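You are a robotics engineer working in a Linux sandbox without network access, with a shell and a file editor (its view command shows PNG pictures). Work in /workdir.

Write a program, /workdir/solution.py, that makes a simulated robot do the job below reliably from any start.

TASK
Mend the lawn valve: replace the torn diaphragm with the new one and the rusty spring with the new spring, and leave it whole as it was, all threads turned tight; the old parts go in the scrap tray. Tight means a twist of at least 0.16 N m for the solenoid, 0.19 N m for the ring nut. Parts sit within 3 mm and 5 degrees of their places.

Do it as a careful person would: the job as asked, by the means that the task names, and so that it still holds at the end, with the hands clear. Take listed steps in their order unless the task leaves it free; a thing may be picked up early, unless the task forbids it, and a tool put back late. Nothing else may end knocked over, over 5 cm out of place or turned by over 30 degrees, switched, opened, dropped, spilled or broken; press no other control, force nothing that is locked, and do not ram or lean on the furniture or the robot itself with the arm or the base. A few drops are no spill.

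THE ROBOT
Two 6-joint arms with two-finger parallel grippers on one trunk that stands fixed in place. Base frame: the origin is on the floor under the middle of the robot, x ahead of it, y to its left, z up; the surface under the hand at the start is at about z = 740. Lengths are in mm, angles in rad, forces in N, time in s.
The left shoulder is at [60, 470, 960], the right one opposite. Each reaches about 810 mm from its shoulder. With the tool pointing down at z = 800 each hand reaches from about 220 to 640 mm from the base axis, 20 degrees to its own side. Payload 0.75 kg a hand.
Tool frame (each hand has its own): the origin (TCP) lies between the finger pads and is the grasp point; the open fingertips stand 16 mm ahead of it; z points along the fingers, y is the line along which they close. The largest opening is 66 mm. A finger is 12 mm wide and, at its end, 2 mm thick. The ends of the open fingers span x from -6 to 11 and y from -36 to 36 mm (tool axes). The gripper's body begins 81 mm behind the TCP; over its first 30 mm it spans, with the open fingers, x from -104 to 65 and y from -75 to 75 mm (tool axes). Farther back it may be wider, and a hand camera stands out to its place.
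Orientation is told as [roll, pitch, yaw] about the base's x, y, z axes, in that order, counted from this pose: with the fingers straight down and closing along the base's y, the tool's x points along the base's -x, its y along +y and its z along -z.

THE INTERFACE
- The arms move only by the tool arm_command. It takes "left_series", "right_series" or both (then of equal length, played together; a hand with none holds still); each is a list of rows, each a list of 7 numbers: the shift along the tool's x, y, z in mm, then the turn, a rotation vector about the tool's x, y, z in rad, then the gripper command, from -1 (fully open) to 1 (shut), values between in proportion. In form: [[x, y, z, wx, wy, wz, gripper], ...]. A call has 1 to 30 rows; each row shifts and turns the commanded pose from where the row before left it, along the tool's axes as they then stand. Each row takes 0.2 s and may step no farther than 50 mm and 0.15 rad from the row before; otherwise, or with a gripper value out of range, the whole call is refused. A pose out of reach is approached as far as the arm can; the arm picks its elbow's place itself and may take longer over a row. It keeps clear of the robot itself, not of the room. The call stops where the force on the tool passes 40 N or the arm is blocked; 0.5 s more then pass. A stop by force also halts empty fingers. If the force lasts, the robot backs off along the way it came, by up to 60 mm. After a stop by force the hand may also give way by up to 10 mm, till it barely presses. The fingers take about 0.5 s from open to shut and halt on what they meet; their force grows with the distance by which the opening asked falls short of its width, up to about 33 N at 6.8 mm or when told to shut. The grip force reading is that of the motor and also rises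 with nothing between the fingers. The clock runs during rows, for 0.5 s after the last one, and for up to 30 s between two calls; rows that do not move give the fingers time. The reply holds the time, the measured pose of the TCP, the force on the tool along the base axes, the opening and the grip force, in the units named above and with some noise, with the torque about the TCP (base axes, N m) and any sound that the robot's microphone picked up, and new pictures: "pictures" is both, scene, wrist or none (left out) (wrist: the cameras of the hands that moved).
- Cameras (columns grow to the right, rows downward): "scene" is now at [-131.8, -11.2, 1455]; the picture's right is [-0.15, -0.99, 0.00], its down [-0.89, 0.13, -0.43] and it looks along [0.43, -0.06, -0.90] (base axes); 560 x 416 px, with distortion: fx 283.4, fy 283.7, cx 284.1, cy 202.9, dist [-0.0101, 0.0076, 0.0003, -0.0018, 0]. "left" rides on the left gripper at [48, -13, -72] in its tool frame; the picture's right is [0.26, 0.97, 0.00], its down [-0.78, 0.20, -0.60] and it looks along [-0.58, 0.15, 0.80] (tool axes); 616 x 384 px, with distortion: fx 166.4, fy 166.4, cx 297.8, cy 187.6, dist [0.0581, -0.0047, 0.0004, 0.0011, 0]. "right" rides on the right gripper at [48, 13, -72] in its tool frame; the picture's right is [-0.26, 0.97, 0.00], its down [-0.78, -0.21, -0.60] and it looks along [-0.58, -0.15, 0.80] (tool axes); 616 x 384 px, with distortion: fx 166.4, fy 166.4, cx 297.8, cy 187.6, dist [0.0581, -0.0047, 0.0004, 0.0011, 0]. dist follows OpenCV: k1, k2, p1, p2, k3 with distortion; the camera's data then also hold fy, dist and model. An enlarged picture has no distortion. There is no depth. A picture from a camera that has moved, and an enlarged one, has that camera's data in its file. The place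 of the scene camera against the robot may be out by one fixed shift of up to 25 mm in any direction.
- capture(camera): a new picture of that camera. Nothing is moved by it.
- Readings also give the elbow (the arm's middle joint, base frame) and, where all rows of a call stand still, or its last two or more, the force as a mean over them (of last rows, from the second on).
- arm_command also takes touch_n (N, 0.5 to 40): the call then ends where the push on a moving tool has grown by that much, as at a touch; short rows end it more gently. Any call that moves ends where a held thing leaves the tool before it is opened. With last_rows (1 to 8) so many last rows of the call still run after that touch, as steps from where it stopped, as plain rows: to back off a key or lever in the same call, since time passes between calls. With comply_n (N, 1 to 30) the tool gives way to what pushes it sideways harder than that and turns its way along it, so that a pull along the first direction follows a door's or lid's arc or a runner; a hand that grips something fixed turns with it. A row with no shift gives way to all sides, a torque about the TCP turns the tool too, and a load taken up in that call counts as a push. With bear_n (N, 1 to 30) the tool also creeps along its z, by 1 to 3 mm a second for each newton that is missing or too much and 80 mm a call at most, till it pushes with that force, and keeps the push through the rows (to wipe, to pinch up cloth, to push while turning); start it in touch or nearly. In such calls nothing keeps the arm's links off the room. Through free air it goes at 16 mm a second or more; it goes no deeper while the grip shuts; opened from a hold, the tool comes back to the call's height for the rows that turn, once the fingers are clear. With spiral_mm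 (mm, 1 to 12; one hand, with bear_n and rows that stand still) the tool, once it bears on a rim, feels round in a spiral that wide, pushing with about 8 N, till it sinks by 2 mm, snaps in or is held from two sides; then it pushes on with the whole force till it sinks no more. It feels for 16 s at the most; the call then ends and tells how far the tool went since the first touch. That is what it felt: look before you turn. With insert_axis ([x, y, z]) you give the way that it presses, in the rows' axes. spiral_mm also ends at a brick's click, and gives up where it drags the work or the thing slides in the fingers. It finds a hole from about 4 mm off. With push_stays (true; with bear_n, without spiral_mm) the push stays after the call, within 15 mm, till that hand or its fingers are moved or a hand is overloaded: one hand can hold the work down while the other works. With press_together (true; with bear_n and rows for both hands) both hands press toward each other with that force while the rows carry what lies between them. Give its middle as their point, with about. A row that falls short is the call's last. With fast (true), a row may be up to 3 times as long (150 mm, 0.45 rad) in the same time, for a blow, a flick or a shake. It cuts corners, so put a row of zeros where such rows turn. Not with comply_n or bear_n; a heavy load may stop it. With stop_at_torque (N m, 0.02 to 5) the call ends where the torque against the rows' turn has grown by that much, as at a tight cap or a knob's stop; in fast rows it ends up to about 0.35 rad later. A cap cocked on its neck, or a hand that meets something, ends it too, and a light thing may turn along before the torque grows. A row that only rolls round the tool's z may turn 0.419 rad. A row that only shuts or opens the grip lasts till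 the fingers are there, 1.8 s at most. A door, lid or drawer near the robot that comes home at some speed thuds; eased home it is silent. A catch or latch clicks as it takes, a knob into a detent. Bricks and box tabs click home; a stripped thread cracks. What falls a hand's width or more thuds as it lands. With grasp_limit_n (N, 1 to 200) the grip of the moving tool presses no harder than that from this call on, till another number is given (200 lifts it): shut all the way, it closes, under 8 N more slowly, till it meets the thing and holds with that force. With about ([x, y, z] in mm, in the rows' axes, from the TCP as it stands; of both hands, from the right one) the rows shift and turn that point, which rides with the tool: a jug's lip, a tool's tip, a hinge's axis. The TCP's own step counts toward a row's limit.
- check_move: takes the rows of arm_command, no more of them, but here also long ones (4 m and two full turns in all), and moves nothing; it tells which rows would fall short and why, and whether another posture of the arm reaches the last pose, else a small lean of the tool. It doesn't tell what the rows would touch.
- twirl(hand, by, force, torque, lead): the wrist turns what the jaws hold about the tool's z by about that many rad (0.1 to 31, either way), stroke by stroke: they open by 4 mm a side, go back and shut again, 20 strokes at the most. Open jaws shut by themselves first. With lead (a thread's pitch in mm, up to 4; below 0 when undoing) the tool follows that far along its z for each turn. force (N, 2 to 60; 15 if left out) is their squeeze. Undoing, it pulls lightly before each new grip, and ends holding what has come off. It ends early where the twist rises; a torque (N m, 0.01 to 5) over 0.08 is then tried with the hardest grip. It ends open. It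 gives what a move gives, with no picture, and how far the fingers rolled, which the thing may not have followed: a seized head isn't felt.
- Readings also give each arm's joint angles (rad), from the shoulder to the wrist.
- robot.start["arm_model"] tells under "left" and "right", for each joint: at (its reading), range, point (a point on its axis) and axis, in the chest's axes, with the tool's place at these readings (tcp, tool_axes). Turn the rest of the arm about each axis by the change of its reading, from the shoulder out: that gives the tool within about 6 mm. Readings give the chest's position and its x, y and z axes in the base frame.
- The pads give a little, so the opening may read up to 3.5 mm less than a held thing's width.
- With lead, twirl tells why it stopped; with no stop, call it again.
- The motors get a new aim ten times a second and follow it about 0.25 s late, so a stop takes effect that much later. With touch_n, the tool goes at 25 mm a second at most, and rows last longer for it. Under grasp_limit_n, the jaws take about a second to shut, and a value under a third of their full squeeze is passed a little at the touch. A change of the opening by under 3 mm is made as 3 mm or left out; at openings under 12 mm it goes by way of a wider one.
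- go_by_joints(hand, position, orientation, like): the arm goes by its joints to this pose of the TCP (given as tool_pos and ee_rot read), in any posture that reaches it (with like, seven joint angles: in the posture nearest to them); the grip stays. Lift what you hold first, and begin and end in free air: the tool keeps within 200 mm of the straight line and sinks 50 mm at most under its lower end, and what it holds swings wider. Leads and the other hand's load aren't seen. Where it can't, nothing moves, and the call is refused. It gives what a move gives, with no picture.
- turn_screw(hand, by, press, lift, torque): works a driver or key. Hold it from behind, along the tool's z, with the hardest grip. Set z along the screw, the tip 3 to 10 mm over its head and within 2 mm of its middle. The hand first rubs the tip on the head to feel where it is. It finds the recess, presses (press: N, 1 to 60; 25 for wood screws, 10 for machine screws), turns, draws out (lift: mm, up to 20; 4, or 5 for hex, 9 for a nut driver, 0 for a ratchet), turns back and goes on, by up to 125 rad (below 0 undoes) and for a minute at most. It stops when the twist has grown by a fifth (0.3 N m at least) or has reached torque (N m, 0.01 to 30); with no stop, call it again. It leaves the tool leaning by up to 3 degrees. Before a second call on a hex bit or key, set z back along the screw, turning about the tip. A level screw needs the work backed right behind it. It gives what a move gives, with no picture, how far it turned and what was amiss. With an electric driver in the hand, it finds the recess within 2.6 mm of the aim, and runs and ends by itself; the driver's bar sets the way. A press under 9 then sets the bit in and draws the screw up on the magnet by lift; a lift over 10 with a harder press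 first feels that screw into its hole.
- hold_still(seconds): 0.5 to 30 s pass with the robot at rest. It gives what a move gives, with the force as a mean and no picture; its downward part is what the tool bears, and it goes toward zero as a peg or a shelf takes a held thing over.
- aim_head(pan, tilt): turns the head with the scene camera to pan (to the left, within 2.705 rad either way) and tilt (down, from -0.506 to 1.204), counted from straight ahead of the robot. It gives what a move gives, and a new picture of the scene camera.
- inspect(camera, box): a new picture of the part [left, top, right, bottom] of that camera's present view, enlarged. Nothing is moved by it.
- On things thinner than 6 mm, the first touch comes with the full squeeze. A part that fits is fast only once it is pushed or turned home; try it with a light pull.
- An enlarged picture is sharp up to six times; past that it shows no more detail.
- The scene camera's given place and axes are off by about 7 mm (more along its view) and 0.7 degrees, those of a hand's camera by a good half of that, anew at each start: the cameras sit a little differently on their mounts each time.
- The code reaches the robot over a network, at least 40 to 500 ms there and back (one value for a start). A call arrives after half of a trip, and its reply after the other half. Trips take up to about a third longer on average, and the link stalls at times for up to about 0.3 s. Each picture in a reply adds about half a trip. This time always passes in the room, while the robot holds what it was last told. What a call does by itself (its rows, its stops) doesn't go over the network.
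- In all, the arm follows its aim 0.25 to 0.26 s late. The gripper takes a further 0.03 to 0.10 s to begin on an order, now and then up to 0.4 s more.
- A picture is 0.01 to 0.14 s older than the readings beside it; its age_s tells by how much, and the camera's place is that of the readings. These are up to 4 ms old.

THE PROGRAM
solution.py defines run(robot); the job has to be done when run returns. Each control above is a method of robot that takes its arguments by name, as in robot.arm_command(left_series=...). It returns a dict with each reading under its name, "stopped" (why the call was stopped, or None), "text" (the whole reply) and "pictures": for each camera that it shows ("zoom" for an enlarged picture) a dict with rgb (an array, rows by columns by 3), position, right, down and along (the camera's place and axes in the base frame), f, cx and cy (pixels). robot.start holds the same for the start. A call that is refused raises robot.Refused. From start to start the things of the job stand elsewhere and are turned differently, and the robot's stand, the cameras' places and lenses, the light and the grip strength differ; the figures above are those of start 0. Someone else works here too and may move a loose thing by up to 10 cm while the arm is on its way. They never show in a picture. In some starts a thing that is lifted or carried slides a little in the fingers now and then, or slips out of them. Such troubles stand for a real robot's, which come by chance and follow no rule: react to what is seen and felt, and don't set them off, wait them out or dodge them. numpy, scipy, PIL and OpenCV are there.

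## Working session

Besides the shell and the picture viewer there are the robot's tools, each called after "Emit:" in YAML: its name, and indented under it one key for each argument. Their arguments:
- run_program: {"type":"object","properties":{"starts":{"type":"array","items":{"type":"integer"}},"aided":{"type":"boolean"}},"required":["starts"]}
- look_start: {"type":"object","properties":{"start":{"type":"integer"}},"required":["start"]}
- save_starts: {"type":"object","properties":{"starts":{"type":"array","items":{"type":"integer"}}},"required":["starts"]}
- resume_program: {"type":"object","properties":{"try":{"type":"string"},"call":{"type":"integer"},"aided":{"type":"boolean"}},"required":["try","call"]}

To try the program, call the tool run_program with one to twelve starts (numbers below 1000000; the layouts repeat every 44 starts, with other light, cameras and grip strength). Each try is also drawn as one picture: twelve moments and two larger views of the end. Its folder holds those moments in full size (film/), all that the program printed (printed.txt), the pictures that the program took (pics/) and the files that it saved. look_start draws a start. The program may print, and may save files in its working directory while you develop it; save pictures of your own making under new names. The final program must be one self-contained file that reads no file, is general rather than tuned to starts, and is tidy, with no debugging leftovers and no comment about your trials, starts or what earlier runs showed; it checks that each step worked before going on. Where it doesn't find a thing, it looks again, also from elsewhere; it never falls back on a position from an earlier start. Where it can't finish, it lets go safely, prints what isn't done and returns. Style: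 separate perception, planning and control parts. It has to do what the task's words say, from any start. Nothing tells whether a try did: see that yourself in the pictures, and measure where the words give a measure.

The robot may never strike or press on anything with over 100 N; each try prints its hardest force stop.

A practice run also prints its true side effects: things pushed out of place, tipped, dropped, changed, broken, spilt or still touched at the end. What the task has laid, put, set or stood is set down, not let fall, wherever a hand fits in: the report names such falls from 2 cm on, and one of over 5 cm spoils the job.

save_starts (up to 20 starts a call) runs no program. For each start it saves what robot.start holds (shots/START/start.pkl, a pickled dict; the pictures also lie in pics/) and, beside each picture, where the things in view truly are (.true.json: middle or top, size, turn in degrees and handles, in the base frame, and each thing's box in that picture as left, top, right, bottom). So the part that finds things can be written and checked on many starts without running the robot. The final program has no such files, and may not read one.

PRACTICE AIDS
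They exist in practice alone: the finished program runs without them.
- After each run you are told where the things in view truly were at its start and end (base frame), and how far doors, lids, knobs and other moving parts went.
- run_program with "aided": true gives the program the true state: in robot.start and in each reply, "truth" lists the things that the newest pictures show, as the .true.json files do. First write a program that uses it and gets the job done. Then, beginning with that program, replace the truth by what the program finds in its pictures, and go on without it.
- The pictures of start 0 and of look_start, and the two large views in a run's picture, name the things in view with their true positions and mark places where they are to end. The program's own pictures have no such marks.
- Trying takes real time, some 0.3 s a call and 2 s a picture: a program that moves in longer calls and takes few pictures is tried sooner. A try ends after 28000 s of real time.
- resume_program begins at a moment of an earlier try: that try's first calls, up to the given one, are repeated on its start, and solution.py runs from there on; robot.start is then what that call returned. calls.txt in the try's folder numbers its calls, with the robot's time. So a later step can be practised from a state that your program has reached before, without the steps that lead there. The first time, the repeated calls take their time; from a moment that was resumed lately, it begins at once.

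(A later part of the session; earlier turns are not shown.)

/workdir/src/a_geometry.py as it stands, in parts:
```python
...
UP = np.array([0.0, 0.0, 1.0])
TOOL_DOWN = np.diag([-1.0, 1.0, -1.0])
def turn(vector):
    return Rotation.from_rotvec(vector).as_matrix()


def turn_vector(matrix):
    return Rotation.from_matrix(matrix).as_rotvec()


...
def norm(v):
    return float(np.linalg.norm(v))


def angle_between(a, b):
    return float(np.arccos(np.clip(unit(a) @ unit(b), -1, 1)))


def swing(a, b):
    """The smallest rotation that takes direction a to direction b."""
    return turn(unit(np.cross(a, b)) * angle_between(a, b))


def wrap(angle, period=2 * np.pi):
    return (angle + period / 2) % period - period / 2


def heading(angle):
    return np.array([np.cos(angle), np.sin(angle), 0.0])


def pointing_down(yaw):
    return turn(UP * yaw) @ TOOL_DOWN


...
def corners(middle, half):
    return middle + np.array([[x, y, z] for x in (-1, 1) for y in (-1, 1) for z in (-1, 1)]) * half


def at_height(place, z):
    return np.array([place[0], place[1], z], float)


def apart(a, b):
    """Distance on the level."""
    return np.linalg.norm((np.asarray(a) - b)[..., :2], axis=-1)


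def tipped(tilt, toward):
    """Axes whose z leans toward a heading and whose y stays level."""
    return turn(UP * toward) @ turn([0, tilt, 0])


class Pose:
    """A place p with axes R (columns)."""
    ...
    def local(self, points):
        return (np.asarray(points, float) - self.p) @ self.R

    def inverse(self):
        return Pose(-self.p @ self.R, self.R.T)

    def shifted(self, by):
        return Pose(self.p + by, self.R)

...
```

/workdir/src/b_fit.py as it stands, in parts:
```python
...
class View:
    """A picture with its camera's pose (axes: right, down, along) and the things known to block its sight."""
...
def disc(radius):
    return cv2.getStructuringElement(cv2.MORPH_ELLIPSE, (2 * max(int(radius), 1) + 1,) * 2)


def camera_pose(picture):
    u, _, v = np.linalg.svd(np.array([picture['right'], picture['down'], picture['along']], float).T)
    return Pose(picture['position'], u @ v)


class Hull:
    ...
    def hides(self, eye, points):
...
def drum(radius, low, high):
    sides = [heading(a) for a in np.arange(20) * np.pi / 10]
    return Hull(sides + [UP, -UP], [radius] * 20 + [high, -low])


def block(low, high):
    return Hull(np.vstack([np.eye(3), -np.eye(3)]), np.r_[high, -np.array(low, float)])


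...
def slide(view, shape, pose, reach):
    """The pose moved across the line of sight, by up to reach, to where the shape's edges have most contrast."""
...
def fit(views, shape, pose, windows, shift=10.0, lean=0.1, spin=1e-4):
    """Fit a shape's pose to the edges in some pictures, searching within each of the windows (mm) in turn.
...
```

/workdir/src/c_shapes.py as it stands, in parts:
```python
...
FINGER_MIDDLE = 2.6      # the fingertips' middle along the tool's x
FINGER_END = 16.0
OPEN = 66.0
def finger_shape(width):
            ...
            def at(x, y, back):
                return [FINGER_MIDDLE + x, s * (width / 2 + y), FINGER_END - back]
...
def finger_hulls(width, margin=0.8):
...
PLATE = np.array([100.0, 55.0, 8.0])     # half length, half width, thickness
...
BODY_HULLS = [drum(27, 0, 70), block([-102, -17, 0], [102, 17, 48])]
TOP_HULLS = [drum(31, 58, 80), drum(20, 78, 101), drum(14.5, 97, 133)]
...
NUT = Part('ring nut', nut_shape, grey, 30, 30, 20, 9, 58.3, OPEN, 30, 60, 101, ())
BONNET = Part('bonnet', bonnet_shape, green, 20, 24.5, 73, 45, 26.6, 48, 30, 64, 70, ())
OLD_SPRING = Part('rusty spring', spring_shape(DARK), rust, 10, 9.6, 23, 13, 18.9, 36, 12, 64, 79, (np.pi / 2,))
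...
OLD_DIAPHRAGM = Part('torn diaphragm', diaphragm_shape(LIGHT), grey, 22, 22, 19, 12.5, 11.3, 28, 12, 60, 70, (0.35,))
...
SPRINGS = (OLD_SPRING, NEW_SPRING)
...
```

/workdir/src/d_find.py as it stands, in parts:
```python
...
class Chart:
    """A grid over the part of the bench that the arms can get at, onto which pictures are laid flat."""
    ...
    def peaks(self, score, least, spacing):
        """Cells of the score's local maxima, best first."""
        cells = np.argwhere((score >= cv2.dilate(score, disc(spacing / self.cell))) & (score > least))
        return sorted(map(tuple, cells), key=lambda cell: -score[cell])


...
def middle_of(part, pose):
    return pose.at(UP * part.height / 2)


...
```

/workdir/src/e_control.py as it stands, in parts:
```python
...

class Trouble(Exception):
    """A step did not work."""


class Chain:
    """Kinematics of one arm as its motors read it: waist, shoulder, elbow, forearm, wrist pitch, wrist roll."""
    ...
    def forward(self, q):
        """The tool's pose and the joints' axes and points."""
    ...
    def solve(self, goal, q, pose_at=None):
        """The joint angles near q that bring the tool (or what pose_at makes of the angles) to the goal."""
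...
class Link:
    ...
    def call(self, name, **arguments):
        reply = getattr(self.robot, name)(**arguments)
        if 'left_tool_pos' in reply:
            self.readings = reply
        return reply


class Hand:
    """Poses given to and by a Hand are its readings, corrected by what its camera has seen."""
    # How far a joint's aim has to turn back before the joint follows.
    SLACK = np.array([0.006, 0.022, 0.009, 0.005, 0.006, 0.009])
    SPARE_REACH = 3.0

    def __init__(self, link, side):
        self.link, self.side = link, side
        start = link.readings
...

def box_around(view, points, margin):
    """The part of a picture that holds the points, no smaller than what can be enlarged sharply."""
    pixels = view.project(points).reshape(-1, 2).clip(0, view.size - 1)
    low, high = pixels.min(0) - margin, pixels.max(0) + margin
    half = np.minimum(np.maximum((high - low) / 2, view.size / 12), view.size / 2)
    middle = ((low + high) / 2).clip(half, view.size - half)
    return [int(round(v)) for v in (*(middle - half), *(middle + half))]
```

```bash
cd /workdir && python3 - <<'EOF'
s=open('src/e_control.py').read()
head=s[:s.index('class Hand:')]
head=head.replace('''class Trouble(Exception):
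    """A step did not work."""
''','''DECK = block([-400, -720, 0], [185, 720, 830])     # the robot's own body
PAD = np.array([2.0, 0.0, 11.0])                   # the point of the tool that a grip is centred on
Hold = namedtuple('Hold', 'part pose')             # a part in the fingers, with its pose in the tool's axes


class Trouble(Exception):
    """A step did not work."""
''')
tail=s[s.index('def box_around'):]
hand='''class Head:
    """The scene camera; shift is the error of its place."""

    def __init__(self, link):
        self.link, self.shift = link, np.zeros(3)
        self.picture = link.readings['pictures']['scene']

    def view_of(self, picture):
        view = View(picture, camera_pose(picture).shifted(self.shift))
        view.blockers = [DECK]
        return view

    def aim(self, pan, tilt):
        self.picture = self.link.call('aim_head', pan=pan, tilt=tilt)['pictures']['scene']
        return self.view_of(self.picture)

    def look(self, points, margin=2):
        box = box_around(self.view_of(self.picture), points, margin)
        return self.view_of(self.link.call('inspect', camera='scene', box=box)['pictures']['zoom'])


class Hand:
    """Poses given to and by a Hand are its readings, corrected by what its camera has seen."""
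    # How far a joint's aim has to turn back before the joint follows, and how far it may lead the joint.
    SLACK = np.array([0.006, 0.022, 0.009, 0.005, 0.006, 0.009])
    LEAD = np.array([[-0.018, -0.05, -0.02, -0.03, -0.025, -0.025], [0.018, 0.022, 0.035, 0.03, 0.025, 0.025]])
    SPARE_REACH = 3.0
    ROLL_END = 2.75

    def __init__(self, link, side):
        self.link, self.side = link, side
        start = link.readings
        self.chain = Chain(start['arm_model'][side], Pose(start['chest position'], np.array(start['chest axes']).T))
        self.raw_camera = start['pictures'][side]
        s = 1 if side == 'left' else -1
        self.nominal_mount = camera_pose({
            'position': [48.3, -12.8 * s, -72.4], 'right': [0.256 * s, 0.9667, 0],
            'down': [-0.7757, 0.2055 * s, -0.5968], 'along': [-0.5768, 0.1528 * s, 0.8024]})
        self.mount = self.nominal_mount
        self.camera_bias = self.read().p - (camera_pose(self.raw_camera) @ self.mount.inverse()).p
        self.twist = np.zeros(2)       # error of the read orientation about the forearm and the wrist's pitch axis
        self.shift = np.zeros(3)       # error of the read place
        self.opening = OPEN
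        self.hold = None
        self.resync()

    # ---- state

    def reading(self, name):
        return self.link.readings[f'{self.side}_{name}']

    def read(self):
        return Pose(self.reading('tool_pos'), Rotation.from_euler('xyz', self.reading('ee_rot')).as_matrix() @ TOOL_DOWN)

    @property
    def width(self):
        return float(self.reading('gripper_width'))

    def joints(self, read=None):
        return self.chain.solve(read or self.read(), np.array(self.reading('joint angles'))[Chain.JOINTS])

    def pose_at(self, q):
        tool, axes, _ = self.chain.forward(q)
        return Pose(tool.p + self.shift, turn(self.twist @ axes[3:5]) @ tool.R)

    def pose(self):
        return self.pose_at(self.joints())

    def resync(self):
        """Start afresh from where the arm is, after the robot has set its aim by itself."""
        self.aim, self.way = self.joints(), np.zeros(6)

    def level_by(self, axis):
        """Correct the read orientation so that a direction, seen in a thing that stands upright, points up."""
        axes = self.chain.forward(self.joints())[1][3:5]
        self.twist = self.twist + np.linalg.solve(axes[:, :2].T, turn_vector(swing(axis, UP))[:2])

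    # ---- reach

    @property
    def shoulder(self):
        return self.chain.shoulder + self.shift

    def bearing(self, place):
        return float(np.arctan2(*(np.asarray(place) - self.shoulder)[1::-1]))

    def down(self, place, roll=0.0):
        """The tool pointing down at a place, the camera toward the shoulder unless rolled."""
        return Pose(place, pointing_down(self.bearing(place) + roll))

    def spare_reach(self, pose):
        outward = heading(self.bearing(pose.p))
        error = turn(self.twist @ [outward, np.cross(UP, outward)])
        return self.chain.span - norm(pose.p - self.chain.hand * error.T @ pose.axis - self.shoulder) - self.SPARE_REACH

    def within_reach(self, pose, point=PAD):
        """The pose, leaned outward about a point of the tool as little as the arm's length demands."""
        pivot, across = pose.at(point), np.cross(heading(self.bearing(pose.p)), UP)
        for lean in np.arange(0, 1.0, 0.005):
            rotation = turn(across * lean)
            leaned = Pose(pivot + rotation @ (pose.p - pivot), rotation @ pose.R)
            if self.spare_reach(leaned) > 0:
                return leaned
        raise Trouble(f'the {self.side} hand cannot reach {np.round(pose.p)}')

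    def joints_for(self, pose):
        q = self.joints()
        q[0] += wrap(self.bearing(pose.p) - self.bearing(self.pose_at(q).p)) * self.chain.axes[0][2]
        q = self.chain.solve(pose, q, self.pose_at)
        q[5] = wrap(q[5])
        return np.clip(q, self.chain.limits[:, 0] + 0.02, self.chain.limits[:, 1] - 0.02)

    def can_take(self, *poses):
        """Whether the arm gets through these poses in an easy posture, clear of the robot's own body."""
        rows, last = [], self.aim
        for pose in map(self.within_reach, poses):
            q = self.joints_for(pose)
            if norm(self.pose_at(q).p - pose.p) > 2 or abs(q[3]) > 1.4 or q[4] < 0.2 or abs(q[5]) > self.ROLL_END:
                return False
            rows, last = rows + self.rows_between(last, q, 150, 0.9), q
        return 'every row is in reach' in self.link.call('check_move', **{f'{self.side}_series': rows[:30]})

    # ---- moving

    def send(self, rows, may_stop=False, **options):
        for first in range(0, len(rows), 30):
            stopped = self.link.call('arm_command', **{f'{self.side}_series': rows[first:first + 30]}, **options)['stopped']
            if stopped:
                self.resync()
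            if self.hold and self.width < self.hold.part.width - 5:
                part, self.hold = self.hold.part, None
                raise Trouble(f'the {part.name} slipped out of the fingers')
            if stopped and not may_stop:
                raise Trouble(f'the {self.side} arm was stopped: {stopped}')
            if stopped:
                return False
        return True

    def row(self, shift=(0, 0, 0), rotation=(0, 0, 0)):
        return [float(v) for v in (*shift, *rotation, np.clip(1 - 2 * self.opening / OPEN, -1, 1))]

    def rows_between(self, first, second, step, turn_step):
        """Rows along the straight line between the poses at two sets of joint angles."""
        start, end = self.chain.forward(first)[0], self.chain.forward(second)[0]
        turned = max(norm(turn_vector(start.R.T @ end.R)), 1.2 * abs(second[5] - first[5]), np.abs(second - first).max())
        count = int(max(norm(end.p - start.p) / step, turned / turn_step)) + 1
        rows, last = [], start
        for part in np.arange(1, count + 1) / count:
            pose = Pose(start.p + part * (end.p - start.p), self.chain.forward(first + part * (second - first))[0].R)
            rows.append(self.row(last.local(pose.p), turn_vector(last.R.T @ pose.R)))
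            last = pose
        return rows

    def rows_to(self, aim, step=30.0):
        rows, self.aim = self.rows_between(self.aim, aim, step, min(0.12, step / 150)), aim
        return rows

    def nudge(self, change, least=0.0015, step=30.0):
        """Turn the joints by so much from where they are, taking up each one's slack."""
        q, moving = self.joints(), np.abs(change) > least
        way = np.where(moving, np.sign(change), self.way)
        aim = q + np.clip(self.aim - q + (way - self.way) * self.SLACK / 2, *self.LEAD) + change * moving
        aim[2] = max(aim[2], 0.26)
        self.way = way
        self.send(self.rows_to(aim, step))

    def move(self, pose, step=30.0):
        self.nudge(self.joints_for(self.within_reach(pose)) - self.joints(), step=step)

    def roll(self, by, rate=0.4, **options):
        """Turn the tool about its own z, with the last joint alone."""
        count = int(abs(by) / rate) + 1
        self.aim = self.aim - [0, 0, 0, 0, 0, by]
        return self.send([self.row(rotation=(0, 0, by / count))] * count, **options)

    def roll_to(self, angle):
        self.roll(self.aim[5] - angle)

    def trim(self, miss, point):
        """Shift a point of the tool a little on the level with the wrist, whose joints stick least."""
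        q = self.joints()
        _, axes, points = self.chain.forward(q)
        slope = np.cross(axes[3:5], self.pose_at(q).at(point) - self.shift - points[3:5])[:, :2].T
        self.nudge(np.r_[0, 0, 0, np.linalg.solve(slope, miss[:2]), 0], 0.0012, 10)

    def settle(self, pose, across=0.7, along=1.5, point=PAD):
        """Bring a point of the tool to where it is in this pose, within these bounds on the level and in height."""
        pose = self.within_reach(pose, point)
        goal, wanted = self.joints_for(pose), pose.at(point)
        for attempt in range(18):
            now, ease = self.pose(), max(1.0, attempt / 7)
            miss = (wanted - now.at(point)) / ease
            placed = abs(miss[2]) < along and angle_between(pose.axis, now.axis) < 0.025 * ease
            if placed and norm(miss[:2]) < across:
                return
            if placed and norm(miss[:2]) < 4:
                self.trim(miss * ease, point)
            else:
                self.nudge(goal - self.joints(), 0.003, 12)
        raise Trouble(f'the {self.side} hand did not get within {np.round(wanted - self.pose().at(point), 1)} mm of its place')

    def lower(self, pose, point, steer=0.0):
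        """Let a point of the tool down in short steps to where it is in this pose, or till something bears it.

        It is kept over that place for the first steer mm. Returns how far above it the point has stayed."""
        wanted, start, owed = pose.at(point), self.pose().at(point)[2], 0.0
        free_lead = self.aim - self.joints()
        for _ in range(40):
            before = self.pose().at(point)
            if before[2] - wanted[2] < 0.7 or owed > 6.5:
                break
            steering = start - before[2] < steer and owed < 3
            if steering and apart(before, wanted) > 0.9:
                self.trim(wanted - before, point)
            here, step = self.pose(), min(3.0, before[2] - wanted[2] + 1)
            if owed < 1.5:
                free_lead = self.aim - self.joints()
            self.nudge(self.joints_for(self.within_reach(here.shifted(-UP * step), point)) - self.joints(), 0.0005, 10)
            owed = max(0.0, 0.8 * owed + step - (here.at(point) - self.pose().at(point))[2])
        if owed > 3:
            self.send(self.rows_to(self.joints() + free_lead, 10))
        return self.pose().at(point)[2] - wanted[2]

    def grip(self, opening, force=None):
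        """Move the fingers, with each joint's aim taken back to the middle of its slack, where it does not creep."""
        aim, self.way = self.aim - self.way * self.SLACK / 2, np.zeros(6)
        rows = self.rows_to(aim)
        self.opening = opening
        self.send(rows + [self.row()] * 2, **({'grasp_limit_n': force} if force else {}))
        return self.width

    # ---- seeing

    def look(self, points=None, margin=2):
        """A picture from the hand's camera: all it sees, or an enlargement of the part that holds these points."""
        if points is None:
            picture = self.link.call('capture', camera=self.side)['pictures'][self.side]
        else:
            box = box_around(View(self.raw_camera, self.pose() @ self.mount), points, margin)
            picture = self.link.call('inspect', camera=self.side, box=box)['pictures']['zoom']
        view = View(picture)
        view.joints = self.joints((view.camera @ self.nominal_mount.inverse()).shifted(self.camera_bias))
        return self.place_view(view)

    def place_view(self, view):
        """Set where one of its pictures was taken from, by all that the hand knows of its errors now."""
        view.tool = self.pose_at(view.joints)
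        view.camera = view.tool @ self.mount
        view.blockers = [hull.placed(view.tool) for hull in finger_hulls(self.width)] + [DECK]
        return view

    def calibrate(self):
        """Find how the camera sits on its mount from where it sees the fingertips."""
        shape = finger_shape(self.width)
        view = self.look(self.pose().at(shape(None).points), margin=12)
        view.blockers = []
        found = fit([view], shape, slide(view, shape, view.tool, 10), (4, 2, 1, 0.6), 5.0, 0.007, 0.007)
        if found.share > 0.8:
            self.mount = found.pose.inverse() @ view.camera
        return found.share > 0.8

    def sight_in(self, seen, true):
        """Turn the camera about the fingertips so that what it saw at one point of the tool's axes lies at another."""
        tips = UP * FINGER_END
        rotation = swing(seen - tips, true - tips)
        self.mount = Pose(tips - rotation @ tips, rotation) @ self.mount


'''
open('src/e_control.py','w').write(head+hand+tail)

s=open('src/c_shapes.py').read()
s+='''

def hulls_of(part, pose):
    drums = [(24.5, 0, 11), (19.5, 0, 38), (14.5, 0, 73)] if part is BONNET else [(part.radius, 0, part.height)]
    return [drum(*size).placed(pose) for size in drums]
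'''
open('src/c_shapes.py','w').write(s)

open('src/f_plan.py','w').write('''

# ======================================================================== planning: grasps, releases and free places

UPRIGHT_REACH = 585.0     # from the shoulder, with the tool pointing straight down at the bench
LEANING_REACH = 690.0
LEANS = (0.0, -0.2, 0.2, -0.35, -0.5, -0.7, -0.9)     # of the tool against a part's axis; below 0 the camera dips


class Bench:
    """What is known of the work: the valve, the parts in it, the places of the loose ones, and where it is bare."""

    def __init__(self, valve):
        self.valve, self.tray = valve, None
        self.inside = [OLD_DIAPHRAGM, OLD_SPRING, BONNET, NUT]
        self.places = {}
        self.chart = Chart(self.level, 4.0)
        self.bare = np.zeros(self.chart.points.shape[:2], bool)

    @property
    def level(self):
        return self.valve.p[2]

    def in_valve(self, height):
        return self.valve.shifted(UP * height)

    def note_bare(self, view):
        self.bare |= self.chart.lay(view, bare_wood) > 0.5

    def obstacles(self, without):
        valve = [block(-PLATE * [1, 1, 0], PLATE)] + BODY_HULLS + (TOP_HULLS if BONNET in self.inside else [])
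        parts = [hull for part, pose in self.places.items() if part is not without for hull in hulls_of(part, pose)]
        return [DECK] + [hull.placed(self.valve) for hull in valve] + parts


def hand_points(opening):
    """Points all over the fingers and the gripper's body."""
    fingers = [[FINGER_MIDDLE + x, side * min(opening / 2 + y, 75), FINGER_END - back]
               for back in (0, 10, 20, 35, 50, 65, 80) for x in (-5.1 - 0.34 * back, 4.8 + 0.21 * back)
               for y in (0.1 * back, 1.7 + 0.44 * back) for side in (-1, 1)]
    body = [[x, y, z] for x in np.linspace(-104, 65, 8) for y in np.linspace(-75, 75, 7) for z in (-81, -111)]
    return np.array(fingers + body + [[60, y, -62] for y in (-35, 0, 35)])


def crowding(tool, opening, obstacles, level):
    """A cost that grows as the hand comes near the bench or a thing on it, and is infinite where it would hit one."""
    points = tool.at(hand_points(opening))
    gap = min([hull.gap(points) for hull in obstacles] + [2 * (points[:, 2].min() - level) + 6])
    return np.inf if gap < 0 else max(0.0, 1 - gap / 20) ** 2 * 3


def awkwardness(hand, tool):
    """A cost for tilting and rolling the tool, infinite beyond the arm's reach."""
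    roll = wrap(tool.yaw - hand.down(tool.p).yaw)
    short = max(0.0, 8 - hand.spare_reach(tool))
    return np.inf if short > 14 else angle_between(tool.axis, -UP) + 0.12 * abs(roll) + 0.05 * short


def hover(tool, part):
    """The pose from which the hand looks at a part and then comes down on it."""
    return tool.shifted(-tool.axis * (part.height - part.pinch + 30))


def gripping(part, pose, yaw=0.0, lean=0.0, pad=PAD):
    R = pose.R @ pointing_down(yaw) @ turn([0, lean, 0])
    return Pose(pose.at(UP * part.pinch) - R @ pad, R)


def grasps(hand, bench, part, pose):
    """Tool poses that grip a loose part, with their costs, best first; a straight hold is worth most."""
    obstacles, middle, options = bench.obstacles(part), middle_of(part, pose), []
    axes = [pose.axis, -pose.axis] if part in SPRINGS and pose.tilt > 0.8 else [pose.axis]
    for axis in axes:
        R = tipped(angle_between(axis, UP), np.arctan2(axis[1], axis[0]))
        laid = Pose(middle - axis * part.height / 2, R)
        for lean in LEANS:
            for yaw in np.arange(24) * np.pi / 12:
                tool = gripping(part, laid, yaw, lean)
                cost = awkwardness(hand, tool) + (1 + 2 * abs(lean) if lean else 0)
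                if np.isfinite(cost) and tool.axis[2] < -0.6:
                    cost += crowding(tool, part.opening, obstacles, bench.level)
                    cost += 2 * DECK.hides((hover(tool, part) @ hand.mount).p, corners(middle, part.radius)).mean()
                    options.append((cost, tool))
    return sorted((option for option in options if np.isfinite(option[0])), key=lambda option: option[0])


def releases(hand, bench, place):
    """Tool poses that stand the held part upright with its foot at a place, best first."""
    part, held = hand.hold
    tools = [Pose(place, turn(UP * yaw)) @ held.inverse() for yaw in np.arange(24) * np.pi / 12]
    costs = [awkwardness(hand, tool) + crowding(tool, part.opening, bench.obstacles(part), bench.level) for tool in tools]
    return [tools[i] for i in np.argsort(costs) if np.isfinite(costs[i])]


def across_pipe(hand, valve):
    """The yaw of the tool, against the valve's, at which its camera sees both ends of the valve's plate."""
    return min((-np.pi / 2, np.pi / 2), key=lambda yaw: abs(wrap(valve.yaw + yaw - hand.bearing(valve.p))))


def free_places(bench, part, setter, fetcher, other):
    """Places to set a part down, best first: roomy, handy for the hand that is to fetch it, and out of the way."""
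    def distance_from(mask):
        return cv2.distanceTransform((~mask).astype(np.uint8), cv2.DIST_L2, 5) * bench.chart.cell

    points = bench.chart.points
    taken = cv2.morphologyEx((~bench.bare).astype(np.uint8), cv2.MORPH_OPEN, disc(3))
    maybe_tall = cv2.morphologyEx(taken, cv2.MORPH_OPEN, disc(18)).astype(bool) & (points[..., 0] > 260)
    gaps = [distance_from(taken > 0), points[..., 0] - 205, (np.abs(bench.valve.local(points)) - PLATE)[..., :2].max(-1)]
    gaps += [apart(points, pose.p) - 1.5 * thing.radius - 10 for thing, pose in bench.places.items() if thing is not part]
    room = np.min(gaps, 0) - max(part.opening / 2, part.radius)
    cost = 0.05 * apart(points, bench.valve.p) - np.minimum(room, 45)
    cost += 0.4 * np.maximum(0, 130 - distance_from(maybe_tall))
    cost += 0.3 * np.maximum(0, apart(points, fetcher.shoulder) - UPRIGHT_REACH + 15)
    cost += 0.3 * np.maximum(0, 270 - apart(points, setter.shoulder))
    if part in (NUT, BONNET):
        cost += 0.5 * np.maximum(0, 155 - apart(points, bench.valve.p))
        cost += 0.1 * np.maximum(0, LEANING_REACH + 60 - apart(points, other.shoulder))
    farthest = LEANING_REACH if part in (OLD_SPRING, OLD_DIAPHRAGM) else UPRIGHT_REACH + 10
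    usable = (room > 8) & (apart(points, setter.shoulder) < UPRIGHT_REACH + 10) & (apart(points, fetcher.shoulder) < farthest)
    score = np.where(usable, 500 - cost, 0).astype(np.float32)
    return [at_height(points[cell], bench.level) for cell in bench.chart.peaks(score, 1, 16)]
''')
EOF
```

```text
(no output)
```

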